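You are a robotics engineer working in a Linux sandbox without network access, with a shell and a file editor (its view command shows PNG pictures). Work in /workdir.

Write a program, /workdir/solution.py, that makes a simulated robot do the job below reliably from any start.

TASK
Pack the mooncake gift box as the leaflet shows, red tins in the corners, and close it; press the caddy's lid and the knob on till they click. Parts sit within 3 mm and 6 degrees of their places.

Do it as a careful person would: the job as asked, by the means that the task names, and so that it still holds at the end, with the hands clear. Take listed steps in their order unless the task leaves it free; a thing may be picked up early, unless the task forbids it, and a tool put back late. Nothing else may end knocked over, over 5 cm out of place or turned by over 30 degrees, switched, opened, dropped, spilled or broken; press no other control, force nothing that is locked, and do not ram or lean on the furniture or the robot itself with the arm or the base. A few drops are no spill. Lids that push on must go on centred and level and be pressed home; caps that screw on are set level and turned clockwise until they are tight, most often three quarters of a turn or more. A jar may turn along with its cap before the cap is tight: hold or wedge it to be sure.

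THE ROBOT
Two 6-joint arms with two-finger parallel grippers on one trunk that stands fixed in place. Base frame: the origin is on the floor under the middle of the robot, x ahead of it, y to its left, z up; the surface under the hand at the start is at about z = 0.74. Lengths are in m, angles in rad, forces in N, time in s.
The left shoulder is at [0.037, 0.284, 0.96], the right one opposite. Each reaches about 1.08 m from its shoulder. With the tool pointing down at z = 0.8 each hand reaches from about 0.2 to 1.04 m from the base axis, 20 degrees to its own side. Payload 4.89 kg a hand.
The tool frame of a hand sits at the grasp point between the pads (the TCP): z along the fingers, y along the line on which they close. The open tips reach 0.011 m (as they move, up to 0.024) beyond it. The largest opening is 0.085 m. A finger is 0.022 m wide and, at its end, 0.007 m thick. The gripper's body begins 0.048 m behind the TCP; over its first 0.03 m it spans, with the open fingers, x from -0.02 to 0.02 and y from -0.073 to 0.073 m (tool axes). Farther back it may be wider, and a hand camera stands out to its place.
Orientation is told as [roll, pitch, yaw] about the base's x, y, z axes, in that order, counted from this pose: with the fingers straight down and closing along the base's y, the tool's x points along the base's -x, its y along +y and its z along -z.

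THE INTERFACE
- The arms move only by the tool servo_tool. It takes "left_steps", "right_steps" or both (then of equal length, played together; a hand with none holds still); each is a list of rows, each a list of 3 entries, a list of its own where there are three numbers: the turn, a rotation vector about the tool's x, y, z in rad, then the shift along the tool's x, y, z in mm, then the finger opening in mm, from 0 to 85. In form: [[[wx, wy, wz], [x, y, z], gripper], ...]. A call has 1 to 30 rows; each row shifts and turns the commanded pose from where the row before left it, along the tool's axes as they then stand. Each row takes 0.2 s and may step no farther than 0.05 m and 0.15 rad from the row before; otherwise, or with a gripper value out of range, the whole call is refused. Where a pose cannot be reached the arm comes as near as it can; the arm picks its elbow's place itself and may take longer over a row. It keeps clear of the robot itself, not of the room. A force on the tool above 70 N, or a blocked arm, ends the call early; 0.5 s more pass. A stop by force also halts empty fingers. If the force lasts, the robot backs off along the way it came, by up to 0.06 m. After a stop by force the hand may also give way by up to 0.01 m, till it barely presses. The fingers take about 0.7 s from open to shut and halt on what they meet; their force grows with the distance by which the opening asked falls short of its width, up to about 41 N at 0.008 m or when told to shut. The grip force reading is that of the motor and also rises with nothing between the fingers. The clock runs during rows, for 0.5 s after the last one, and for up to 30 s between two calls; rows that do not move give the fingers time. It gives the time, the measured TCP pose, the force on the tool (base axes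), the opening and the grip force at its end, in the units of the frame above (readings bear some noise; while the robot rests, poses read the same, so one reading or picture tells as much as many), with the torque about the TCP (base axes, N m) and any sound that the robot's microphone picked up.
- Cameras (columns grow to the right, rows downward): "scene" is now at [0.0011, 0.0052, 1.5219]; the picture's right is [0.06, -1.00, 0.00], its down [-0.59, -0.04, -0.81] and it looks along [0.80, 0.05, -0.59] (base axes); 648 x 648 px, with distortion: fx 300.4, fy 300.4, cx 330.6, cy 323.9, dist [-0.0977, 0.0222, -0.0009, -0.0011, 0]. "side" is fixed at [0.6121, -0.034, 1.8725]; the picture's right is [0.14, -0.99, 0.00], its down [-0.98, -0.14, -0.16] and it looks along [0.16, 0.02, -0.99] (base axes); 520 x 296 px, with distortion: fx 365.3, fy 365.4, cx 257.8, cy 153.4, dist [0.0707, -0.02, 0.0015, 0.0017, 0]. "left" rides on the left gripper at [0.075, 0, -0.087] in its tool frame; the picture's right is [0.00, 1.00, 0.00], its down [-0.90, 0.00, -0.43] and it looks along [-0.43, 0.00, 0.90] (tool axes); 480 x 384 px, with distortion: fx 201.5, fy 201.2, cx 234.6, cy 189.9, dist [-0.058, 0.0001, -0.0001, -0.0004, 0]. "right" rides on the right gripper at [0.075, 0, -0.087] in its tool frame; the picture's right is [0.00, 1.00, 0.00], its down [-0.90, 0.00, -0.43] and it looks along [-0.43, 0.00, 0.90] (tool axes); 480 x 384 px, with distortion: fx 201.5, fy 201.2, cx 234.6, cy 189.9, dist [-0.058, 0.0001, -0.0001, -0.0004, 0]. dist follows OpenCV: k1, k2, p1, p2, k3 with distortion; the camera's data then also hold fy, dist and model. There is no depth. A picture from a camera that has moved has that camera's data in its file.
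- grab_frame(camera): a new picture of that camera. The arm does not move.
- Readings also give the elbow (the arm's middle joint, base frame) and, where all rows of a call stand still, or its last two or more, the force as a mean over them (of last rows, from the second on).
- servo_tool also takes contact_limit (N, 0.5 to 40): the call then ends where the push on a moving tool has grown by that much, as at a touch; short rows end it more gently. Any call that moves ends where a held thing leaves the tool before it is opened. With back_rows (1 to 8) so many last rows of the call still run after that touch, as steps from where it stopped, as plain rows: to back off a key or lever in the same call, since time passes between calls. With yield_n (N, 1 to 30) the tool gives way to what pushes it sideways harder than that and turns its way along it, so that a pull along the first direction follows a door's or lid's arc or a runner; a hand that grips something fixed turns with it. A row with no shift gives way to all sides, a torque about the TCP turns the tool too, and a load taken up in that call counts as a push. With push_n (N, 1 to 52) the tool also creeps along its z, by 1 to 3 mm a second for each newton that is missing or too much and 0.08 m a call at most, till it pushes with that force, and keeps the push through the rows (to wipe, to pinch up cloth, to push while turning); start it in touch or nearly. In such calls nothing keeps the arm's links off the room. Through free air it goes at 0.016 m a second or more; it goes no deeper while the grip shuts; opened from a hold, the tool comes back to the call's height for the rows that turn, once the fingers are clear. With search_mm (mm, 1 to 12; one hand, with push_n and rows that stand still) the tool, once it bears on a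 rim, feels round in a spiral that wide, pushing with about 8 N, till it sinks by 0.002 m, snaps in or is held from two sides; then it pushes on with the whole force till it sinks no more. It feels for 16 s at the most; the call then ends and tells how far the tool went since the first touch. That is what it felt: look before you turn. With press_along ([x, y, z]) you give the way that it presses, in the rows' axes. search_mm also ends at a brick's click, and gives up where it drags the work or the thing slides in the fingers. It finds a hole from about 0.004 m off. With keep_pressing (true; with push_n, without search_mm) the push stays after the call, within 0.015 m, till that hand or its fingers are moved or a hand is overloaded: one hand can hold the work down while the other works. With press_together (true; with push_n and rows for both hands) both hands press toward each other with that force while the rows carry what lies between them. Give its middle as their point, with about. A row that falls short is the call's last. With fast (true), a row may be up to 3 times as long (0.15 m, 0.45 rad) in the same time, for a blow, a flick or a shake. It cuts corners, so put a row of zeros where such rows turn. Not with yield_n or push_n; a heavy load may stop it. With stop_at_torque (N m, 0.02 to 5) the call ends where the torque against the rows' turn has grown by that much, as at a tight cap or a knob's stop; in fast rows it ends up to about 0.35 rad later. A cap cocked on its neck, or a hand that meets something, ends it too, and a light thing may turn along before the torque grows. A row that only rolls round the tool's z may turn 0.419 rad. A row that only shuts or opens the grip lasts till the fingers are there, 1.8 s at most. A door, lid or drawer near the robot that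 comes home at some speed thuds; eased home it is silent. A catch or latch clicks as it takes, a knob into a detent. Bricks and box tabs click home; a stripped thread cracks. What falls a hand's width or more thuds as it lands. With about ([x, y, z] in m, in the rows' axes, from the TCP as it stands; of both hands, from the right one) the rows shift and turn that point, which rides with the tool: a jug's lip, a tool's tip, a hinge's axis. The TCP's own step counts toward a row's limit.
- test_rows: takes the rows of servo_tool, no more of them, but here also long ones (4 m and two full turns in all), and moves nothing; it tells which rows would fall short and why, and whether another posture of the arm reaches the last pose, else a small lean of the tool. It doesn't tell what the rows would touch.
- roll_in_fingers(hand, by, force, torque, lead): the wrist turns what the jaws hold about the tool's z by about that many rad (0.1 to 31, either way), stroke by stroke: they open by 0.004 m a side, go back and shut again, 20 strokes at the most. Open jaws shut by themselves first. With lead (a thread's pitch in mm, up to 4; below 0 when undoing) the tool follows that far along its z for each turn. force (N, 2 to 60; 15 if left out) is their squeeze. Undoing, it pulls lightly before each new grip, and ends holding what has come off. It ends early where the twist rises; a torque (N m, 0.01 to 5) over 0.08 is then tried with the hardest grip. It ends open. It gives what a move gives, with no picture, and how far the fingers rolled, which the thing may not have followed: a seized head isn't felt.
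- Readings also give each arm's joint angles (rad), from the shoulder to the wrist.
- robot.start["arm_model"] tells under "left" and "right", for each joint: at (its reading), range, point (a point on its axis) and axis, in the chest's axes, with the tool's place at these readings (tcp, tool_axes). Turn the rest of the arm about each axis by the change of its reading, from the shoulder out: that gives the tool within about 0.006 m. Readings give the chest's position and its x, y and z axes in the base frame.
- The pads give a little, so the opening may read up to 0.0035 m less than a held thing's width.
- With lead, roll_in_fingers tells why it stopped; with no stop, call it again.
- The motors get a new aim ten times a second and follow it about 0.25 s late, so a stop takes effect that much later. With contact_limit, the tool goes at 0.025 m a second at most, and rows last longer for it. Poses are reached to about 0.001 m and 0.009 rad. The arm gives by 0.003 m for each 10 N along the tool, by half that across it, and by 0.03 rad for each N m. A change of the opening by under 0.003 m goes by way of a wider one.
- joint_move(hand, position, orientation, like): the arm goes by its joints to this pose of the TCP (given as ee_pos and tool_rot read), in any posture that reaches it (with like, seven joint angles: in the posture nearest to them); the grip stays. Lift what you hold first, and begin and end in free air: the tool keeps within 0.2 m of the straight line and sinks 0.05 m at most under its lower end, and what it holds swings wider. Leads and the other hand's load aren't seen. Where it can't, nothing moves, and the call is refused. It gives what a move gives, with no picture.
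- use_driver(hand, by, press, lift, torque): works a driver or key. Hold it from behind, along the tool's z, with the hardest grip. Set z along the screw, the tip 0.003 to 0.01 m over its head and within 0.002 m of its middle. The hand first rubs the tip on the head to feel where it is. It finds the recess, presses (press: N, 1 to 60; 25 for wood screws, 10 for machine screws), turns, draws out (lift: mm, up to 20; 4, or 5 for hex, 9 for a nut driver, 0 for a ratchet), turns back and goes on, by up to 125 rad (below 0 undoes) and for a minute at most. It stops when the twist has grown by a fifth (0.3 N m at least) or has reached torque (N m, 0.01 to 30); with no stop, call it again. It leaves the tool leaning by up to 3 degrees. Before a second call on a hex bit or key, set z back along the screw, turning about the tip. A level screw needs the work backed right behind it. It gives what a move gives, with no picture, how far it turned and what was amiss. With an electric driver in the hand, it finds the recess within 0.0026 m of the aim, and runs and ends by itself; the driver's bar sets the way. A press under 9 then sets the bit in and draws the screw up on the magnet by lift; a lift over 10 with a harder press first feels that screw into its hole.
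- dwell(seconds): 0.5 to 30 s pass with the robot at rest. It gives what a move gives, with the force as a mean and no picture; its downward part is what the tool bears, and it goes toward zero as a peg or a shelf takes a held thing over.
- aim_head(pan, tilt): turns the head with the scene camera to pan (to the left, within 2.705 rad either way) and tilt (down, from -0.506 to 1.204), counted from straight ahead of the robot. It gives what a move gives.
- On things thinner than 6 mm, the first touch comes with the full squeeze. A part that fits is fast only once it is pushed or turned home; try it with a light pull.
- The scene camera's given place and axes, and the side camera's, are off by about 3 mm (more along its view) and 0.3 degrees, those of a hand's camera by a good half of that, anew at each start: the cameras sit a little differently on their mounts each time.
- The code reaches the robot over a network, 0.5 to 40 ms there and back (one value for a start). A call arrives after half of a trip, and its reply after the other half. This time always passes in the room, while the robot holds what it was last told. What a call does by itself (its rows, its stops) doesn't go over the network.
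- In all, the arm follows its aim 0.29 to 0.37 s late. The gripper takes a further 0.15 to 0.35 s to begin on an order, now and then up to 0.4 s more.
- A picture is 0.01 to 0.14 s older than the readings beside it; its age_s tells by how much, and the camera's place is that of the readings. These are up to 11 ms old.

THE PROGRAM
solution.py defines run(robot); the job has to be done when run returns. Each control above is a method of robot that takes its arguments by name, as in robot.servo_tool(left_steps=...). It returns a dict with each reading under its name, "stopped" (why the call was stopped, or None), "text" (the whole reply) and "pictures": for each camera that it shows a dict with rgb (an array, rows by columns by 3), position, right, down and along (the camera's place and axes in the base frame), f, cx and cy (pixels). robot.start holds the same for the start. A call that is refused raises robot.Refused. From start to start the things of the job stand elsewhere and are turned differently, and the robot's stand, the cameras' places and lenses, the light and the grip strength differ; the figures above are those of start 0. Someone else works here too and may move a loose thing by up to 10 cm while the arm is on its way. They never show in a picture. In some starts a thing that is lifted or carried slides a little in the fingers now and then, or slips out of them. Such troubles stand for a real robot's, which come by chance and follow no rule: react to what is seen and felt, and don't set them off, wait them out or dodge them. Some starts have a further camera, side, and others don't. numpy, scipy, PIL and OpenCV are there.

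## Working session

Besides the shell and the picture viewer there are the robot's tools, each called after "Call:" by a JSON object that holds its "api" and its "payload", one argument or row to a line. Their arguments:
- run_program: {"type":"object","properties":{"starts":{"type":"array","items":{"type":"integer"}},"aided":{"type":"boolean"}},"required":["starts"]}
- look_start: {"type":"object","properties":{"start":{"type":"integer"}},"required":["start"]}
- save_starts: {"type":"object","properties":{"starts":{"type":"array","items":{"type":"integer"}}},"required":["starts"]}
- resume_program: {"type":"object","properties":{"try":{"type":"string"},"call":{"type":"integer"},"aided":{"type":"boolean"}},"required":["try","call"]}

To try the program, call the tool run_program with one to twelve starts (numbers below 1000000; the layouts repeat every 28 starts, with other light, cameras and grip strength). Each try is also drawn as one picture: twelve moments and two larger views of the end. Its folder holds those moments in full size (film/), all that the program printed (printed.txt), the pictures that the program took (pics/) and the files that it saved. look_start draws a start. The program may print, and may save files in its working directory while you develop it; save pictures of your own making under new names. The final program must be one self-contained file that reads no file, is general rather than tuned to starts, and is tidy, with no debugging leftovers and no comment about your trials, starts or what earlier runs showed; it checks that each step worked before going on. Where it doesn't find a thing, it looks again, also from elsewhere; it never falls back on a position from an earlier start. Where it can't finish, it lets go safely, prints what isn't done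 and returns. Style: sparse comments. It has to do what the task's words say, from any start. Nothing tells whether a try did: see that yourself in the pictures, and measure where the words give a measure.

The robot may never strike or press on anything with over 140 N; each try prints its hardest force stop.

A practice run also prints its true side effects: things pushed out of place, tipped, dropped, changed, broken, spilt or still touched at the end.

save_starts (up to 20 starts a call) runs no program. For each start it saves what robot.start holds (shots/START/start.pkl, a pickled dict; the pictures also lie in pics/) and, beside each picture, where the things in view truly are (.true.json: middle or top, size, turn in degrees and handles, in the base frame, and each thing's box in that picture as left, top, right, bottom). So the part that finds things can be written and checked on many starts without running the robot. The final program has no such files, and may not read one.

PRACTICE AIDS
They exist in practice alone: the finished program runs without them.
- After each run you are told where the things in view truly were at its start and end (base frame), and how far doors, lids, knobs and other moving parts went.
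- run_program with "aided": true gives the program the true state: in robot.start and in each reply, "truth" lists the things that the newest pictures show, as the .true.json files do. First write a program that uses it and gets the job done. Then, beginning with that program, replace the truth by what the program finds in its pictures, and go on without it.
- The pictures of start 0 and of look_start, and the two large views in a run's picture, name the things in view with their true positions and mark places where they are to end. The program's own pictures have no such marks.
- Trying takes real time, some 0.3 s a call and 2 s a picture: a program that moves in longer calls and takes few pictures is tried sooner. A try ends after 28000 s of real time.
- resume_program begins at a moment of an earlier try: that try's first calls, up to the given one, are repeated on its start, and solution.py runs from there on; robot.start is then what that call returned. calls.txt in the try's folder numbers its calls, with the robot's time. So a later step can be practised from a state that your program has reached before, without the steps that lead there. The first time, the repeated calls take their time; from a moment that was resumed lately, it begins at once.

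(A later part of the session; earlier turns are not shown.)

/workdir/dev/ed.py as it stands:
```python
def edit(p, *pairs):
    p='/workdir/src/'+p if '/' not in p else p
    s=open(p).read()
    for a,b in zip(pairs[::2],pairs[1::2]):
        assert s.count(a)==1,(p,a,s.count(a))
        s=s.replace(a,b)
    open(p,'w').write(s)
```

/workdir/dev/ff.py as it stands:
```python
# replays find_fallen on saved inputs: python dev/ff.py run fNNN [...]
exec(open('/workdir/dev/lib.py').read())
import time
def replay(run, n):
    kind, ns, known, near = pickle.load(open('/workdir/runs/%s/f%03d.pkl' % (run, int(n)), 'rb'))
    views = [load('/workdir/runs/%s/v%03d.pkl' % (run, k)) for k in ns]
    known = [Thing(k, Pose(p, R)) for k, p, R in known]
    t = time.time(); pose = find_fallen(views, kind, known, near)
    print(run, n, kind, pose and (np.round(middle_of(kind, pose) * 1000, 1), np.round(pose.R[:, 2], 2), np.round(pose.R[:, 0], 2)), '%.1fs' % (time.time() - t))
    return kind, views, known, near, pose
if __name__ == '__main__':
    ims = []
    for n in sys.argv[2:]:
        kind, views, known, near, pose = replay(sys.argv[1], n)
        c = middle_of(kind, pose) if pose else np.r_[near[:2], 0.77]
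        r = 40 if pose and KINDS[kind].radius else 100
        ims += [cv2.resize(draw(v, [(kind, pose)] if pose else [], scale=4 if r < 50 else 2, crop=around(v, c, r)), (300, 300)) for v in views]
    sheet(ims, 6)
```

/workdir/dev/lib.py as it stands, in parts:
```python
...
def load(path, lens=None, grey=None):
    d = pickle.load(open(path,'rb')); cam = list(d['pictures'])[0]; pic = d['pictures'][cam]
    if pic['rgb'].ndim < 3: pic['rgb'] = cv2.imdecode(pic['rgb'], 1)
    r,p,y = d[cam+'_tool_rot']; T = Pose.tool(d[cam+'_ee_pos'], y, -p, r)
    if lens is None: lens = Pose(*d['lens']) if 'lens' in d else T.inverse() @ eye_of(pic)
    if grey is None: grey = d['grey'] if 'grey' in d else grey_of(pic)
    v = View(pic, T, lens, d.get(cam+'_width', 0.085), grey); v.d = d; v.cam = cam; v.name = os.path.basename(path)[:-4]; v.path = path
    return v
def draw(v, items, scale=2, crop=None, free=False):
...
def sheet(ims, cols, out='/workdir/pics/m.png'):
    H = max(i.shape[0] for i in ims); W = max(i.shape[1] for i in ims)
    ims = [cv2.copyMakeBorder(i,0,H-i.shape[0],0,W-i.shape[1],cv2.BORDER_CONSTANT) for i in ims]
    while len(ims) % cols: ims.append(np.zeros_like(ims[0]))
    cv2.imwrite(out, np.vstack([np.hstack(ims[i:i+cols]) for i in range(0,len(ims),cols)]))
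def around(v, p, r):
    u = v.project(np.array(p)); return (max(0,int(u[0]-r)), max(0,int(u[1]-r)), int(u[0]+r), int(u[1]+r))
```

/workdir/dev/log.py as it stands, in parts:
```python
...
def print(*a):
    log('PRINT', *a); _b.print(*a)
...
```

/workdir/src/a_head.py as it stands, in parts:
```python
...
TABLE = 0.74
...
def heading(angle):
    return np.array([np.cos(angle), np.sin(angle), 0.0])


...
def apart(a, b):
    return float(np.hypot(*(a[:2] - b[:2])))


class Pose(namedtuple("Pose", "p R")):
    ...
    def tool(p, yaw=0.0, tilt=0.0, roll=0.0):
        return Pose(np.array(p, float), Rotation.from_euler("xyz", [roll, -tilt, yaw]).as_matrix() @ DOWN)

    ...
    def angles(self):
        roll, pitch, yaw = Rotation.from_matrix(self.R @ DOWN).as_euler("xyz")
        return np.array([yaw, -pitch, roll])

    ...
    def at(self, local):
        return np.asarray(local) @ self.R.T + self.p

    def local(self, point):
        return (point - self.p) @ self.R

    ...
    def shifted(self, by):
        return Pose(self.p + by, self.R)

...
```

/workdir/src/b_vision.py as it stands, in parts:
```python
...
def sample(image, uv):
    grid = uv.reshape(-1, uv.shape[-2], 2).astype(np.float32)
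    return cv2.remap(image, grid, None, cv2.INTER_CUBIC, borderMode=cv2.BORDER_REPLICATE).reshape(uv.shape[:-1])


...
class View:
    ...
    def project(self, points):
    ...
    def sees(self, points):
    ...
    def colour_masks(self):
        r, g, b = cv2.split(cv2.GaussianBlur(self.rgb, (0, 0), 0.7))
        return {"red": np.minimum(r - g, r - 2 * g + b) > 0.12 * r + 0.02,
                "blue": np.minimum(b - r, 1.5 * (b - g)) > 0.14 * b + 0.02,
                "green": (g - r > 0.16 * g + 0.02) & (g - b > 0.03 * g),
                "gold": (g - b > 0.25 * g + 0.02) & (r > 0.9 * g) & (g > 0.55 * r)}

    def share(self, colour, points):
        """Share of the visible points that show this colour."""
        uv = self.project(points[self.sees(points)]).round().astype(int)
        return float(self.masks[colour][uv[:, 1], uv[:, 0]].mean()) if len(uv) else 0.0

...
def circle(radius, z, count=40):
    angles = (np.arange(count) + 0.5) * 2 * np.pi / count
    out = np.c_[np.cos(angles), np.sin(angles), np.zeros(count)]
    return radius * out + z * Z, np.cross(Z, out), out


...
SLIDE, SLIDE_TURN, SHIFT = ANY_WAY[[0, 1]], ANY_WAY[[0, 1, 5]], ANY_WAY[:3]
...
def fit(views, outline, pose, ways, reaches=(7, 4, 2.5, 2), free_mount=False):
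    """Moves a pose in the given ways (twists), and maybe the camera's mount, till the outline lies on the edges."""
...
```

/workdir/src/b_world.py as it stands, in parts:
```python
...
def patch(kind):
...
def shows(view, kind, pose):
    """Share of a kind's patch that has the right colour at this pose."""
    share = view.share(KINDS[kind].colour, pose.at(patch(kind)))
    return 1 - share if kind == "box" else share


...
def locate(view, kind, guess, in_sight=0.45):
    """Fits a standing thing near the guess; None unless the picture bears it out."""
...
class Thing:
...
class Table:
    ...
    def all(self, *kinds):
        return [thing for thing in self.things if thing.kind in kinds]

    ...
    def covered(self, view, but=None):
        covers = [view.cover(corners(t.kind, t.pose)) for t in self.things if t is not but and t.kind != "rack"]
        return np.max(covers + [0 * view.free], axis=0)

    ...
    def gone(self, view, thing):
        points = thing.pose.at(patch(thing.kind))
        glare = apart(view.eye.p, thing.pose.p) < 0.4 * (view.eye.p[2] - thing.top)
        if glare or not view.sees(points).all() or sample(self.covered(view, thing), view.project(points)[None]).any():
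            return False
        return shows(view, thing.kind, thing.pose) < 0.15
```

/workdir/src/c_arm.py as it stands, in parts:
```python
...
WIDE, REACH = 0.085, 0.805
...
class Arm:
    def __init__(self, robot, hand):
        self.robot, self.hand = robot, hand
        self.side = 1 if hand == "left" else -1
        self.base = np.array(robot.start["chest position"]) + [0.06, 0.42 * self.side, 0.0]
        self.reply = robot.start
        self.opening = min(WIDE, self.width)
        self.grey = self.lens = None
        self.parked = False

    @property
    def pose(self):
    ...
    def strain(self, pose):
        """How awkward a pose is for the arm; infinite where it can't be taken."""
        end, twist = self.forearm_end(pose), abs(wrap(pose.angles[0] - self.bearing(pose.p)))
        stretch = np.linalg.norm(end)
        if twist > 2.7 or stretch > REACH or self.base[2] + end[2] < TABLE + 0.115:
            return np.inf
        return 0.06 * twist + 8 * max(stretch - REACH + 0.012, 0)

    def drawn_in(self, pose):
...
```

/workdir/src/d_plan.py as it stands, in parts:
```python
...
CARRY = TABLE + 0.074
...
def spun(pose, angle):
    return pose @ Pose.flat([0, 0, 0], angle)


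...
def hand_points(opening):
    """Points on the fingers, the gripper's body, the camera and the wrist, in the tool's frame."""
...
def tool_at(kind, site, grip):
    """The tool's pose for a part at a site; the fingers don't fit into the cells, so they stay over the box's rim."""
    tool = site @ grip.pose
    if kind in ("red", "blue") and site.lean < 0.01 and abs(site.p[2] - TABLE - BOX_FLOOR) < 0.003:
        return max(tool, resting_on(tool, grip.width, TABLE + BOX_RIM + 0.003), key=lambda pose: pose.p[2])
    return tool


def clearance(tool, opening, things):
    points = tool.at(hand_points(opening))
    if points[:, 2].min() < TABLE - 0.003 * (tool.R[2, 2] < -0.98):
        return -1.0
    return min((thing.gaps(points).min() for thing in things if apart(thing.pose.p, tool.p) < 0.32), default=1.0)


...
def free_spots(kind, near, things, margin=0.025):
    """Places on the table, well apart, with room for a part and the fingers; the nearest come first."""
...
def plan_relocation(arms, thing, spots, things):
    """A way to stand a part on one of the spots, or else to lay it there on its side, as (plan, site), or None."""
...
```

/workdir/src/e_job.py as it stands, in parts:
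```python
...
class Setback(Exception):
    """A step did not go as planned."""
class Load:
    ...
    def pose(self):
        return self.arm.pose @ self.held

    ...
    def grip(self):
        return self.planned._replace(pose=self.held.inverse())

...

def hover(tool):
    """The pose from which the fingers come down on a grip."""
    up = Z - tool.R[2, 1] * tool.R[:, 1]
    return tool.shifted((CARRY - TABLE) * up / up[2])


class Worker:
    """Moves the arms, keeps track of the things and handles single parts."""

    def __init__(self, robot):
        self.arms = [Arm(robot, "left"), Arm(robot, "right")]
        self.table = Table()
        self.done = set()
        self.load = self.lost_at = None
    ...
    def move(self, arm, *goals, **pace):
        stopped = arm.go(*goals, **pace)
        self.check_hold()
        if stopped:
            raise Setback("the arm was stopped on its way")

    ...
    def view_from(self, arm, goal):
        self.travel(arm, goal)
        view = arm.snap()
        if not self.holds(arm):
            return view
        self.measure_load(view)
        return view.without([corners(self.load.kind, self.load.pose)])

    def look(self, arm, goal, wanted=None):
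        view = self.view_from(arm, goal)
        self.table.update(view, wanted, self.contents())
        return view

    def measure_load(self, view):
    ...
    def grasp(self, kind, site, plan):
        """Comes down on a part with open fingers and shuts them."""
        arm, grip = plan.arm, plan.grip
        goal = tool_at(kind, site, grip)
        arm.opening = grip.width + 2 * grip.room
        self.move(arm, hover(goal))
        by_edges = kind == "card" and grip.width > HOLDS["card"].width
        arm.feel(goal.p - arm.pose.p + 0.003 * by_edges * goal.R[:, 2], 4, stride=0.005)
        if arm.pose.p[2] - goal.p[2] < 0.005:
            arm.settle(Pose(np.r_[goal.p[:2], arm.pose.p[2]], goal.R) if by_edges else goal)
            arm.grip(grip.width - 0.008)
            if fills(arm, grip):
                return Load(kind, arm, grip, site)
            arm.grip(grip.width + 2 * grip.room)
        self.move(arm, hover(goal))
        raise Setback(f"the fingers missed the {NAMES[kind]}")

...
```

Call:
{"api": "run_program", "payload": {
  "starts": [28,31,35]
}}

```text
start 28: the program ran to its end; ended at 989 s after 457 calls; force stops 0; side effects: none; picture: runs/020_start28/film.png
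truly, at the start (base frame, m): 
truly, at the end (base frame, m): mooncake box base middle [0.873, 0.128, 0.758], turned 94.0 degrees; slotted card divider middle [0.871, 0.157, 0.761], turned 4.0 degrees; slotted card divider middle [0.874, 0.099, 0.761], turned 4.0 degrees; slotted card divider middle [0.902, 0.13, 0.761], turned -86.0 degrees; slotted card divider middle [0.844, 0.126, 0.761], turned -86.0 degrees; lotus mooncake tin middle [0.813, 0.182, 0.769], turned -178.0 degrees; lotus mooncake tin middle [0.819, 0.067, 0.769], turned 16.0 degrees; lotus mooncake tin middle [0.925, 0.189, 0.769], turned 125.0 degrees; lotus mooncake tin middle [0.933, 0.075, 0.769], turned -162.0 degrees; bean mooncake tin middle [0.88, 0.068, 0.781], turned -100.0 degrees; bean mooncake tin middle [0.864, -0.332, 0.762], turned 173.0 degrees; bean mooncake tin middle [0.967, -0.068, 0.762], turned 67.0 degrees; bean mooncake tin middle [0.763, -0.346, 0.762], turned -96.0 degrees; tea caddy middle [0.639, 0.195, 0.76], turned -116.0 degrees; mooncake box lid middle [0.878, 0.404, 0.771], turned 14.0 degrees; tea caddy lid middle [0.662, 0.28, 0.746], turned 144.0 degrees
Setback: the red tin slipped out of the fingers.
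Setback: the red tin slipped out of the fingers.
Setback: the blue tin slipped out of the fingers.
Setback: the fingers missed the blue tin.
Setback: the fingers missed the blue tin.
Setback: the fingers missed the blue tin.
Setback: the fingers missed the blue tin.
Setback: the fingers missed the blue tin.
Setback: the fingers missed the blue tin.
Not done: blue tin 1, blue tin 2, blue tin 3, blue tin 4, caddy's lid, closed caddy, knob, last check, box lid.

start 31: the program ran to its end; ended at 1428 s after 734 calls; force stops 0; side effects: none; picture: runs/020_start31/film.png
truly, at the start (base frame, m): mooncake box base middle [0.88, 0.181, 0.758], turned 180.0 degrees; slotted card divider middle [0.653, -0.148, 0.759], turned -91.0 degrees; slotted card divider middle [0.689, -0.148, 0.759], turned -91.0 degrees; slotted card divider middle [0.725, -0.149, 0.759], turned -91.0 degrees; slotted card divider middle [0.761, -0.149, 0.759], turned -91.0 degrees; lotus mooncake tin middle [0.917, -0.029, 0.762], turned -127.0 degrees; lotus mooncake tin middle [0.87, -0.362, 0.762], turned 47.0 degrees; lotus mooncake tin middle [0.857, -0.119, 0.762], turned -22.0 degrees; lotus mooncake tin middle [0.94, -0.145, 0.762], turned 12.0 degrees; bean mooncake tin middle [0.676, 0.052, 0.762], turned -29.0 degrees; bean mooncake tin middle [0.771, -0.299, 0.762], turned -132.0 degrees; bean mooncake tin middle [0.997, -0.241, 0.762], turned 114.0 degrees; bean mooncake tin middle [0.975, -0.335, 0.762], turned -139.0 degrees; tea caddy middle [0.814, -0.009, 0.76], turned -108.0 degrees; mooncake box lid middle [0.886, 0.485, 0.771], turned 150.0 degrees; tea caddy lid middle [0.694, 0.287, 0.746], turned -65.0 degrees
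truly, at the end (base frame, m): mooncake box base middle [0.876, 0.182, 0.758], turned 180.0 degrees; slotted card divider middle [0.876, 0.211, 0.761], turned 0.0 degrees; slotted card divider middle [0.876, 0.153, 0.761], turned 0.0 degrees; slotted card divider middle [0.906, 0.182, 0.761], turned -90.0 degrees; slotted card divider middle [0.847, 0.182, 0.761], turned -90.0 degrees; lotus mooncake tin middle [0.933, 0.239, 0.769], turned -113.0 degrees; lotus mooncake tin middle [0.819, 0.126, 0.769], turned 75.0 degrees; lotus mooncake tin middle [0.935, 0.125, 0.769], turned -6.0 degrees; lotus mooncake tin middle [0.819, 0.239, 0.769], turned 29.0 degrees; bean mooncake tin middle [0.932, 0.182, 0.769], turned -69.0 degrees; bean mooncake tin middle [0.876, 0.238, 0.769], turned -96.0 degrees; bean mooncake tin middle [0.876, 0.126, 0.769], turned 128.0 degrees; bean mooncake tin middle [0.82, 0.182, 0.769], turned -69.0 degrees; tea caddy middle [0.877, 0.183, 0.767], turned -123.0 degrees; mooncake box lid middle [0.876, 0.181, 0.775], turned 90.0 degrees; tea caddy lid middle [0.877, 0.183, 0.785], turned -95.0 degrees
Setback: the red tin slipped out of the fingers.
Setback: the red tin slipped out of the fingers.
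Setback: the blue tin slipped out of the fingers.
Setback: the blue tin slipped out of the fingers.
Setback: the blue tin slipped out of the fingers.
Setback: the blue tin slipped out of the fingers.
The box is packed and closed.

start 35: the program ran to its end; ended at 1255 s after 652 calls; force stops 0; side effects: none; picture: runs/020_start35/film.png
truly, at the start (base frame, m): 
truly, at the end (base frame, m): mooncake box base middle [0.829, -0.052, 0.758], turned -90.0 degrees; slotted card divider middle [0.829, -0.023, 0.761], turned -180.0 degrees; slotted card divider middle [0.829, -0.081, 0.761], turned -180.0 degrees; slotted card divider middle [0.858, -0.053, 0.761], turned -90.0 degrees; slotted card divider middle [0.8, -0.052, 0.761], turned -90.0 degrees; lotus mooncake tin middle [0.885, -0.11, 0.769], turned 114.0 degrees; lotus mooncake tin middle [0.771, -0.108, 0.769], turned 74.0 degrees; lotus mooncake tin middle [0.886, 0.004, 0.769], turned -74.0 degrees; lotus mooncake tin middle [0.772, 0.005, 0.769], turned -87.0 degrees; bean mooncake tin middle [0.828, -0.109, 0.769], turned 78.0 degrees; bean mooncake tin middle [0.772, -0.053, 0.769], turned 5.0 degrees; bean mooncake tin middle [0.829, 0.004, 0.769], turned 3.0 degrees; bean mooncake tin middle [0.886, -0.052, 0.769], turned -110.0 degrees; tea caddy middle [0.829, -0.054, 0.767], turned 39.0 degrees; mooncake box lid middle [0.828, -0.052, 0.775], turned -90.0 degrees; tea caddy lid middle [0.829, -0.054, 0.785], turned -76.0 degrees
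Setback: the red tin slipped out of the fingers.
Setback: the red tin slipped out of the fingers.
Setback: the blue tin slipped out of the fingers.
Setback: the blue tin slipped out of the fingers.
The box is packed and closed.
```

```bash
cd /workdir; python dev/sum.py 020 | cut -c1-190
```

```text
== 020_start28
 #0 
    0.0 PLAN {'red tin 1': 1.81, 'red tin 3': 0.52, 'blue tin 1': 0.93, 'blue tin 4': 1.55}
 #7 pack ['red tin 1'] | red left tilt -0.0 
    323.9 DROP red [927.1, 193.1, 797.1]
    326.0 PRINT Setback: the red tin slipped out of the fingers.
    348.4 FALLEN v047 red near [927.1, 192.9, 799.8] ('at', [904.5, 174.5, 797.0], 'axis', [0.0, 0.0, 1.0])
    348.4 DO relocate
    392.8 DID put_down [720.0, 160.0, 740.0] lean 0.00
 #10 pack ['red tin 3'] | red left tilt -0.0 
    490.2 DROP red [834.9, 139.2, 814.5]
    492.4 PRINT Setback: the red tin slipped out of the fingers.
    513.2 FALLEN v065 red near [834.9, 139.2, 814.6] ('at', [714.2, 149.2, 763.6], 'axis', [-1.0, -0.07, 0.01])
    549.7 FALLEN v071 red near [714.2, 149.2, 763.6] ('at', [715.1, 149.1, 764.1], 'axis', [-1.0, -0.08, -0.0])
    549.7 DO relocate
    583.4 inhand v073 red d [1.2, 0.2, 0.9] rot [-0.0, 10.6, -0.0] sup 0.63 seen 0.66 w 49.7
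    602.2 DID put_down [720.0, 60.0, 740.0] lean 0.00
 #13 pack ['blue tin 1'] | blue left tilt 0.5 
    727.8 DROP blue [873.0, 132.9, 812.4]
    729.9 PRINT Setback: the blue tin slipped out of the fingers.
    751.3 FALLEN v089 blue near [873.0, 132.9, 812.4] ('at', [879.5, 76.0, 781.1], 'axis', [-0.05, 0.65, 0.76])
    751.3 DO relocate
    773.9 PRINT Setback: the fingers missed the blue tin.
    797.3 FALLEN v096 blue near [880.6, 61.7, 764.4] ('at', [879.9, 71.2, 780.8], 'axis', [-0.05, 0.73, 0.68])
    797.3 DO relocate
    816.2 PRINT Setback: the fingers missed the blue tin.
    839.8 FALLEN v103 blue near [881.0, 55.0, 765.9] ('at', [880.3, 68.7, 780.5], 'axis', [-0.06, 0.75, 0.66])
    839.8 DO relocate
    858.9 PRINT Setback: the fingers missed the blue tin.
    882.5 FALLEN v110 blue near [881.6, 52.3, 765.9] ('at', [880.1, 68.2, 780.6], 'axis', [-0.05, 0.76, 0.65])
    882.5 DO relocate
    901.4 PRINT Setback: the fingers missed the blue tin.
    925.0 FALLEN v117 blue near [881.3, 51.5, 766.3] ('at', [880.1, 68.2, 780.8], 'axis', [-0.06, 0.76, 0.65])
    925.0 DO relocate
    942.7 PRINT Setback: the fingers missed the blue tin.
    965.6 FALLEN v124 blue near [881.3, 51.5, 766.4] ('at', [880.1, 68.1, 781.1], 'axis', [-0.06, 0.76, 0.65])
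    965.6 DO relocate
    984.7 PRINT Setback: the fingers missed the blue tin.
    989.3 PRINT Not done: blue tin 1, blue tin 2, blue tin 3, blue tin 4, caddy's lid, closed caddy, knob, last check, box lid.
   final []
== 020_start31
 #0 
    0.0 PLAN {'red tin 1': 1.29, 'red tin 3': 0.54, 'blue tin 1': 0.57, 'blue tin 4': 1.27}
 #3 insert_divider ['divider 1'] | card left tilt -0.0 
    159.1 DID tamp -0.8
    161.0 GONE v025 caddy [814.6, -7.9]
 #4 insert_divider ['divider 2'] | card left tilt -0.0 
    177.4 NEW v027 caddy [815.2, -7.6] 0.0
    214.7 GONE v030 caddy [814.7, -7.8]
 #5 insert_divider ['divider 3'] | card left tilt -0.0 
    218.5 NEW v031 caddy [814.3, -8.0] 0.0
 #6 insert_divider ['divider 4'] | card left tilt 0.1 
    305.7 DID tamp -0.7
 #7 pack ['red tin 1'] | red left tilt 0.3 
    343.4 DROP red [935.5, 241.7, 813.4]
    345.4 PRINT Setback: the red tin slipped out of the fingers.
    365.6 FALLEN v047 red near [935.5, 241.7, 813.5] ('at', [902.9, 211.1, 797.1], 'axis', [-0.0, 0.0, 1.0])
    365.6 DO relocate
    384.7 GONE v048 caddy [814.7, -10.4]
    412.2 DID put_down [840.0, 340.0, 740.0] lean 0.00
    437.5 survey to v057
 #8 pack ['red tin 1'] | red left tilt -0.0 
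    488.9 GONE v061 caddy [813.9, -9.2]
 #9 pack ['red tin 2'] | red left tilt 0.3 
    499.5 NEW v062 caddy [813.6, -8.7] 0.0
 #10 pack ['red tin 3'] | red right tilt 0.5 
    560.6 DROP red [908.5, 38.7, 814.9]
    562.7 PRINT Setback: the red tin slipped out of the fingers.
    590.6 FALLEN v073 red near [908.5, 38.7, 814.9] ('at', [916.4, -3.3, 761.6], 'axis', [0.01, 0.0, 1.0])
 #11 pack ['red tin 3'] | red left tilt 0.3 
    646.6 GONE v077 caddy [814.7, -10.9]
 #12 pack ['red tin 4'] | red right tilt 0.2 
    698.5 survey to v087
 #13 pack ['blue tin 1'] | blue left tilt 0.1 
    752.0 DROP blue [820.7, 146.3, 811.7]
    754.0 PRINT Setback: the blue tin slipped out of the fingers.
    774.6 FALLEN v097 blue near [820.7, 146.3, 811.8] ('at', [740.4, 94.3, 762.0], 'axis', [-0.0, -0.0, 1.0])
    802.8 FALLEN v103 blue near [740.4, 94.3, 762.0] ('at', [740.4, 94.6, 761.7], 'axis', [0.0, 0.0, 1.0])
 #15 pack ['blue tin 2'] | blue left tilt 0.5 
    883.9 inhand v109 blue d [-0.3, -0.1, -0.1] rot [0.1, 35.6, 0.1] sup 0.89 seen 0.78 w 49.8
    887.9 inhand v110 blue d [0.6, -0.1, -0.9] rot [-0.1, -30.8, -0.1] sup 0.87 seen 0.78 w 49.2
 #17 pack ['blue tin 4'] | blue right tilt 0.3 
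    971.7 DROP blue [823.8, 182.5, 795.9]
    973.8 PRINT Setback: the blue tin slipped out of the fingers.
    1001.7 FALLEN v124 blue near [823.8, 182.5, 795.9] ('at', [817.8, 181.9, 779.3], 'axis', [0.01, 0.69, 0.72])
    1001.7 DO relocate
    1011.2 GONE v125 caddy [813.8, -9.7]
    1025.2 !! left stopped in row 4 (left hand): the held thing left the tool; the commanded pose is now the measured one [] at [824.6, 196.9, 866.1] w 0.0416
    1025.2 PRINT Setback: the blue tin slipped out of the fingers.
    1048.2 FALLEN v131 caddy near [822.9, 168.5, 828.6] None
    1078.7 FALLEN v137 blue near [822.9, 168.5, 828.6] ('at', [817.7, 182.1, 779.4], 'axis', [0.0, -0.65, 0.76])
    1111.3 survey to v145
    1111.3 DO relocate
    1151.9 DID put_down [720.0, 160.0, 740.0] lean 0.00
 #18 pack ['blue tin 4'] | blue left tilt -0.0 
    1167.8 PRINT Setback: the blue tin slipped out of the fingers.
    1188.0 FALLEN v154 blue near [718.7, 160.0, 814.9] ('at', [716.8, 149.4, 761.9], 'axis', [-0.0, 0.0, 1.0])
 #23 check_all []
    1331.0 DO centre red [-1.6, 2.4, 0.0]
    1348.2 DO centre red [-0.9, -2.7, 0.0]
    1370.6 DO centre red [1.7, -1.6, 0.0]
 #24 close_box [] | lid left tilt -0.0 
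    1427.8 PRINT The box is packed and closed.
   final [0.2, 1.4, 2.9, 2.8, 1.0, 1.2, 0.5, 0.9, 0.5, 2.3, 0.3, 0.7]
== 020_start35
 #0 
    0.0 PLAN {'red tin 1': 1.79, 'red tin 3': 0.75, 'blue tin 1': 0.54, 'blue tin 4': 0.51}
 #7 pack ['red tin 1'] | red right tilt 0.2 
    302.5 DROP red [884.8, 5.5, 797.1]
    304.7 PRINT Setback: the red tin slipped out of the fingers.
    333.3 FALLEN v047 red near [884.8, 5.6, 797.1] ('at', [856.6, -17.9, 797.0], 'axis', [0.0, 0.01, 1.0])
    333.3 DO relocate
    381.2 DID put_down [680.0, 60.0, 740.0] lean 0.00
 #10 pack ['red tin 3'] | red right tilt -0.0 
    475.8 DROP red [843.9, -90.3, 814.2]
    477.8 PRINT Setback: the red tin slipped out of the fingers.
    497.7 FALLEN v065 red near [843.9, -90.3, 814.2] ('at', [825.0, -51.7, 779.9], 'axis', [-0.73, 0.05, -0.69])
    497.7 DO relocate
    532.1 inhand v067 red d [-2.1, -0.3, -1.5] rot [-0.0, -0.3, -0.0] sup 0.96 seen 0.62 w 49.5
    549.0 DID put_down [840.0, -242.0, 765.0] lean 1.57
    572.6 FALLEN v073 red near [840.0, -242.0, 765.0] ('at', [840.3, -219.9, 763.7], 'axis', [-0.03, 1.0, 0.01])
    572.6 DO relocate
    614.6 DID put_down [920.0, -240.0, 740.0] lean 0.00
 #13 pack ['blue tin 1'] | blue right tilt 0.1 
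    716.8 DROP blue [833.1, -202.8, 814.2]
    718.8 PRINT Setback: the blue tin slipped out of the fingers.
    738.7 FALLEN v091 blue near [833.1, -202.8, 814.2] ('at', [803.8, -206.7, 762.1], 'axis', [0.1, 0.04, -0.99])
    738.7 DO relocate
    766.4 inhand v093 blue d [-0.5, 0.3, -2.2] rot [-0.0, -0.8, -0.0] sup 1.00 seen 0.55 w 49.1
    784.5 DID put_down [880.0, -242.0, 765.0] lean 1.57
    807.2 FALLEN v099 blue near [880.0, -242.0, 765.0] ('at', [880.6, -222.1, 764.0], 'axis', [0.01, 1.0, 0.01])
    807.2 DO relocate
    849.1 DID put_down [960.0, -240.0, 740.0] lean 0.00
 #15 pack ['blue tin 2'] | blue right tilt 0.4 
    927.1 DO centre blue [-2.3, 1.1, 0.0]
 #17 pack ['blue tin 4'] | blue right tilt -0.0 
    996.0 DROP blue [768.5, -232.9, 813.5]
    998.0 PRINT Setback: the blue tin slipped out of the fingers.
    1017.9 FALLEN v122 blue near [768.5, -232.9, 813.5] ('at', [729.7, -363.4, 764.2], 'axis', [-0.04, -1.0, -0.01])
    1045.2 FALLEN v128 blue near [729.7, -363.4, 764.2] ('at', [729.7, -362.8, 764.3], 'axis', [-0.03, -1.0, -0.0])
    1045.2 DO relocate
    1086.0 DID put_down [800.0, -400.0, 740.0] lean 0.00
 #23 close_box [] | lid left tilt -0.0 
    1255.2 PRINT The box is packed and closed.
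   final [0.9, 0.9, 0.4, 1.2, 0.1, 0.2, 1.1, 0.6, 1.4]
```

```bash
cd /workdir && grep -n -A14 "FALLEN v089" runs/020_start28/log.txt | cut -c1-200; grep -A12 "FALLEN v124" runs/020_start31/log.txt | cut -c1-200;  grep -A12 "FALLEN v137" runs/020_start31/log.txt | cut -c1-200; python dev/ff.py 020_start28 89 110; cp pics/m.png pics/m2.png;  python dev/ff.py 020_start31 124 137; python -c "
import cv2,numpy as np
cv2.imwrite('/workdir/pics/m.png',np.vstack([cv2.imread('/workdir/pics/m2.png'),cv2.imread('/workdir/pics/m.png')]))"
```

```text
166: 751.3   FALLEN v089 blue near [873.0, 132.9, 812.4] ('at', [879.5, 76.0, 781.1], 'axis', [-0.05, 0.65, 0.76])
167- 751.3   DO relocate
168- 751.3  pick blue left tilt 0.3 cost 1.11 grip [-4.4, 0.0, 38.4] 49.6
169- 766.8    see v090 blue [880.6, 61.7] d [0.0, 0.0] dyaw 0.0 
170- 772.4    feel 4 asked -73.4 went [-16.6, -45.7, -61.1] True F [-0.5, 0.4, 0.4] T [-0.01, -0.01, 0.02]
171- 773.9 PRINT Setback: the fingers missed the blue tin.
172- 797.3   FALLEN v096 blue near [880.6, 61.7, 764.4] ('at', [879.9, 71.2, 780.8], 'axis', [-0.05, 0.73, 0.68])
173- 797.3   DO relocate
174- 797.3  pick blue left tilt 0.1 cost 0.94 grip [-1.0, 0.0, 42.0] 49.6
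175- 808.0    see v097 blue [881.0, 55.0] d [0.0, 0.0] dyaw 0.0 
176- 814.5    feel 4 asked -74.2 went [0.3, -73.5, -67.2] True F [0.8, -1.0, 1.0] T [0.02, 0.01, 0.04]
177- 816.2 PRINT Setback: the fingers missed the blue tin.
178- 839.8   FALLEN v103 blue near [881.0, 55.0, 765.9] ('at', [880.3, 68.7, 780.5], 'axis', [-0.06, 0.75, 0.66])
179- 839.8   DO relocate
180- 839.8  pick blue left tilt 0.1 cost 0.90 grip [-1.0, 0.0, 42.0] 49.6
1001.7   FALLEN v124 blue near [823.8, 182.5, 795.9] ('at', [817.8, 181.9, 779.3], 'axis', [0.01, 0.69, 0.72])
1001.7   DO relocate
1001.7  pick blue left tilt 0.3 cost 0.90 grip [-3.1, 0.0, 43.3] 49.6
1011.2    see v125 blue [817.7, 166.6] d [0.0, 0.0] dyaw 0.0 
1011.2    GONE v125 caddy [813.8, -9.7]
1016.5    feel 4 asked -74.3 went [-9.2, -1.3, -71.2] False F [0.5, -0.3, 4.0] T [0.06, -0.1, -0.01]
1022.9    grip 41.6 -> 49.7 30.8
1025.2   !! left stopped in row 4 (left hand): the held thing left the tool; the commanded pose is now the measured one [] at [824.6, 196.9, 866.1] w 0.0416
1025.2 PRINT Setback: the blue tin slipped out of the fingers.
1048.2   FALLEN v131 caddy near [822.9, 168.5, 828.6] None
1078.7   FALLEN v137 blue near [822.9, 168.5, 828.6] ('at', [817.7, 182.1, 779.4], 'axis', [0.0, -0.65, 0.76])
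1111.3 survey to v145 [('lid', 0.89, 0.49), ('box', 0.88, 0.18), ('cap', 0.69, 0.29), ('knob', 0.71, 0.22), ('rack', 0.7, -0.15), ('blue', 0.82, 0.2), ('caddy', 0.81, -0.01)]
1111.3   DO relocate
1078.7   FALLEN v137 blue near [822.9, 168.5, 828.6] ('at', [817.7, 182.1, 779.4], 'axis', [0.0, -0.65, 0.76])
1111.3 survey to v145 [('lid', 0.89, 0.49), ('box', 0.88, 0.18), ('cap', 0.69, 0.29), ('knob', 0.71, 0.22), ('rack', 0.7, -0.15), ('blue', 0.82, 0.2), ('caddy', 0.81, -0.01)]
1111.3   DO relocate
1111.3  pick blue left tilt 0.6 cost 0.77 grip [-6.4, 0.0, 43.6] 49.6
1120.4    see v146 blue [817.7, 196.4] d [0.0, 0.0] dyaw 0.0 
1125.5    feel 4 asked -74.6 went [-0.9, -1.2, -73.6] False F [0.2, 0.3, -0.7] T [0.01, 0.02, 0.01]
1131.9    grip 41.6 -> 49.2 25.0
1134.8    inhand v147 blue d [-0.7, -0.1, 0.3] rot [0.0, 0.0, -0.0] sup 0.89 seen 0.75 w 49.2
1149.0    feel 4 asked -58.0 went [0.2, -1.9, -50.2] True F [0.1, -0.2, -0.4] T [-0.03, 0.01, 0.01]
1149.0    lower left -0.1 off [0.3, -1.0] rot [-3.1, -2.0, 2.2]
1150.7    grip 56.6 -> 57.3 0.1
1151.9   DID put_down [720.0, 160.0, 740.0] lean 0.00
1151.9 STEP pack ['blue tin 4']
020_start28 89 blue (array([879.5,  76. , 781.1]), array([-0.05,  0.65,  0.76]), array([ 0.  ,  0.76, -0.65])) 6.8s
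020_start28 110 blue (array([880.1,  68.2, 780.6]), array([-0.05,  0.76,  0.65]), array([ 0.02,  0.65, -0.76])) 6.7s
020_start31 124 blue (array([817.8, 181.9, 779.3]), array([0.01, 0.69, 0.72]), array([ 1.  , -0.06,  0.05])) 7.7s
020_start31 137 blue (array([817.7, 182.1, 779.4]), array([ 0.  , -0.65,  0.76]), array([-0.  , -0.76, -0.65])) 7.9s
```

View /workdir/pics/m.png

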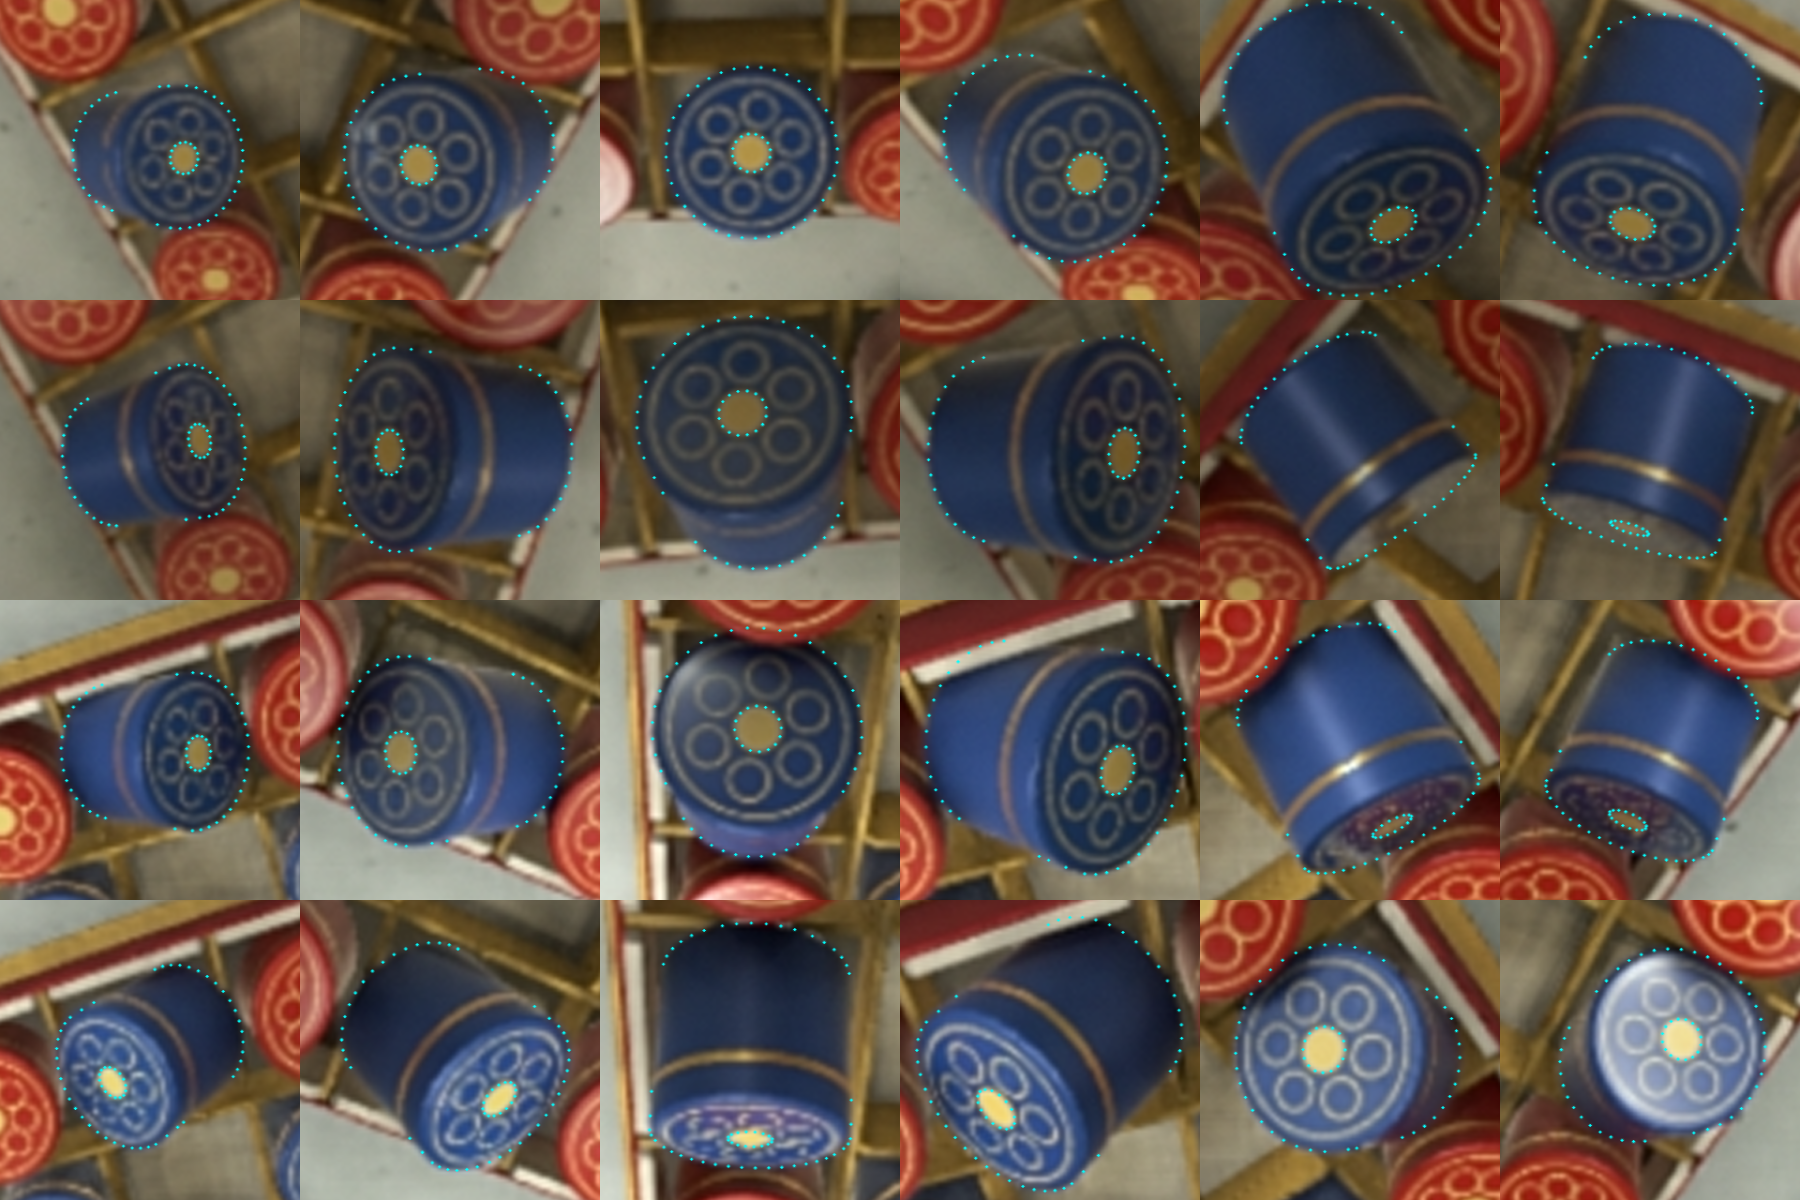

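```bash
cd /workdir && cat > dev/t2.py <<'E'
exec(open('/workdir/dev/lib.py').read())
ims=[]
for n in (25,30,48,61,77,125):
    v=load('runs/020_start31/v%03d.pkl'%n)
    p=[Pose(p,R) for k,p,R in v.d['things'] if k=='caddy'][0]
    f=fit([v],caddy_outline,p,SLIDE)
    print(n,np.round(v.eye.p-p.p,3),shows(v,'caddy',p),v.share('green',p.at(patch('caddy'))),v.share('green',p.at(circle(0.015,0.02)[0])),f.support,f.seen)
    ims.append(draw(v,[('caddy',p)],scale=4,crop=around(v,p.p+0.02*Z,35)))
sheet(ims,6)
E
python dev/t2.py
```

```text
25 [-0.016  0.211  0.255] 0.0 0.0 0.0 0.625 1.0
30 [-0.017  0.213  0.254] 0.05 0.0 0.075 0.6704545454545454 1.0
48 [0.017 0.241 0.238] 0.0 0.0 0.0 0.569620253164557 0.8977272727272727
61 [-0.018  0.214  0.256] 0.075 0.0 0.0 0.7045454545454546 1.0
77 [-0.018  0.212  0.253] 0.0 0.0 0.0 0.6590909090909091 1.0
125 [0.034 0.178 0.239] 0.0 0.0 0.0 0.4880952380952381 1.0
```

View /workdir/pics/m.png

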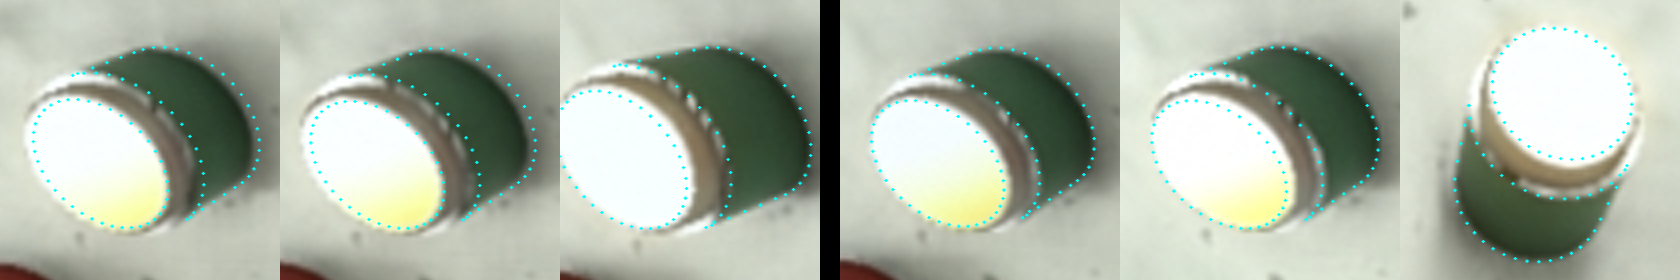

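```bash
cd /workdir && python - <<'E'
exec(open('dev/ed.py').read())
edit('b_vision.py','''(r > 0.9 * g) & (g > 0.55 * r)}''','''(r > 0.9 * g) & (g > 0.55 * r),
                "glare": self.picture["rgb"][..., :2].min(2) > 235}''')
edit('b_world.py','''        if glare or not view.sees(points).all() or sample(self.covered(view, thing), view.project(points)[None]).any():
            return False
        return shows(view, thing.kind, thing.pose) < 0.15
''','''        if overhead or not view.sees(points).all() or sample(self.covered(view, thing), view.project(points)[None]).any():
            return False
        return shows(view, thing.kind, thing.pose) + view.share("glare", points) < 0.15
''','''        glare = apart(view''','''        overhead = apart(view''')
edit('c_arm.py','''        self.parked = False
''','''        self.parked = False
        self.misses = []
''','''        return 0.06 * twist + 8 * max(stretch - REACH + 0.012, 0)
''','''        tried = sum(apart(miss.p, pose.p) < 0.02 and abs(miss.R[:, 1] @ pose.R[:, 1]) > 0.95 for miss in self.misses)
        return 0.06 * twist + 8 * max(stretch - REACH + 0.012, 0) + tried
''')
edit('d_plan.py','''def clearance(tool, opening, things):
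    points = tool.at(hand_points(opening))
''','''def hover(tool):
    """The pose from which the fingers come down on a grip."""
    up = Z - tool.R[2, 1] * tool.R[:, 1]
    return tool.shifted((CARRY - TABLE) * up / up[2])


def clearance(tool, opening, things):
    """Least gap between the hand and the things as it comes down to a pose."""
    points = tool.at(hand_points(opening))
    if abs(tool.R[2, 1]) > 0.05:
        way = np.linspace(0, 0.4, 9)[:, None, None] * (hover(tool).p - tool.p)
        points = np.vstack([points, *(points[:12] + way)])
''')
edit('e_job.py','''def hover(tool):
    """The pose from which the fingers come down on a grip."""
    up = Z - tool.R[2, 1] * tool.R[:, 1]
    return tool.shifted((CARRY - TABLE) * up / up[2])


''','',
'''        view = self.view_from(arm, goal)
        self.table.update''','''        view = self.view_from(arm, goal)
        if wanted and wanted.stands and locate(view, wanted.kind, wanted.pose, 0.25) is None:
            view = self.view_from(arm, goal.shifted(0.04 * Z + 0.06 * np.cross(Z, heading(goal.angles[0]))))
        self.table.update''',
'''        self.move(arm, hover(goal))
        raise Setback(f"the fingers missed''','''        arm.misses.append(goal)
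        self.move(arm, hover(goal))
        raise Setback(f"the fingers missed''')
E
cat > dev/t3.py <<'E'
exec(open('/workdir/dev/lib.py').read())
import time
class R: start={'chest position':[0,0,0.96],'left_width':0.085,'right_width':0.085}
arms=[Arm(R,'left'),Arm(R,'right')]
for run,n in (('020_start28',89),('020_start28',110),('020_start31',124),('020_start31',137),('020_start35',65)):
    kind, ns, known, near = pickle.load(open('/workdir/runs/%s/f%03d.pkl' % (run, int(n)), 'rb'))
    known = [Thing(k, Pose(p, R_)) for k, p, R_ in known]
    v=load('runs/%s/v%03d.pkl'%(run,n+1))
    th=[Thing(k,Pose(p,R_)) for k,p,R_ in v.d['things'] if k==kind and Pose(p,R_).lean>0.1][0]
    for a in arms: a.misses=[]
    for k in range(3):
        t=time.time()
        f=plan_relocation(arms,th,free_spots(kind,th.pose.p,known+[th])[:6],known)
        if f is None: print(run,n,None); break
        pl,site=f; tool=tool_at(kind,spun(th.pose,pl.first_turn),pl.grip)
        tips=th.pose.local(tool.at(hand_points(pl.grip.width)[:6]))
        print(run,n,pl.arm.hand,'cost %.2f'%pl.cost,'angles',tool.angles.round(2),'room',pl.grip.room,'tips z',(tips[:,2]*1000).round(0)[::2],'gap %.1f'%(1000*clearance(tool,pl.grip.width+2*pl.grip.room,known)),'site lean %.1f'%site.lean,'%.1fs'%(time.time()-t))
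        pl.arm.misses.append(tool)
E
python dev/t3.py
```

```text
020_start28 89 None
020_start28 110 None
020_start31 124 left cost 0.90 angles [ 1.76 -0.45  0.14] room 0.007 tips z [27. 23. 20.] gap 1.8 site lean 0.0 1.4s
020_start31 124 left cost 1.90 angles [ 1.76 -0.45  0.14] room 0.007 tips z [27. 23. 20.] gap 1.8 site lean 0.0 1.4s
020_start31 124 left cost 2.90 angles [ 1.76 -0.45  0.14] room 0.007 tips z [27. 23. 20.] gap 1.8 site lean 0.0 1.5s
020_start31 137 left cost 0.77 angles [-1.57 -0.11 -0.  ] room 0.007 tips z [32. 26. 20.] gap 18.6 site lean 0.0 1.3s
020_start31 137 left cost 1.77 angles [-1.57 -0.11 -0.  ] room 0.007 tips z [32. 26. 20.] gap 18.6 site lean 0.0 1.2s
020_start31 137 left cost 2.77 angles [-1.57 -0.11 -0.  ] room 0.007 tips z [32. 26. 20.] gap 18.6 site lean 0.0 1.2s
020_start35 65 right cost 0.30 angles [-0.04 -0.03  0.02] room 0.006 tips z [17. 25. 33.] gap 26.8 site lean 1.6 3.8s
020_start35 65 right cost 1.30 angles [-0.04 -0.03  0.02] room 0.006 tips z [17. 25. 33.] gap 26.8 site lean 1.6 4.9s
020_start35 65 right cost 2.30 angles [-0.04 -0.03  0.02] room 0.006 tips z [17. 25. 33.] gap 26.8 site lean 1.6 5.4s
```

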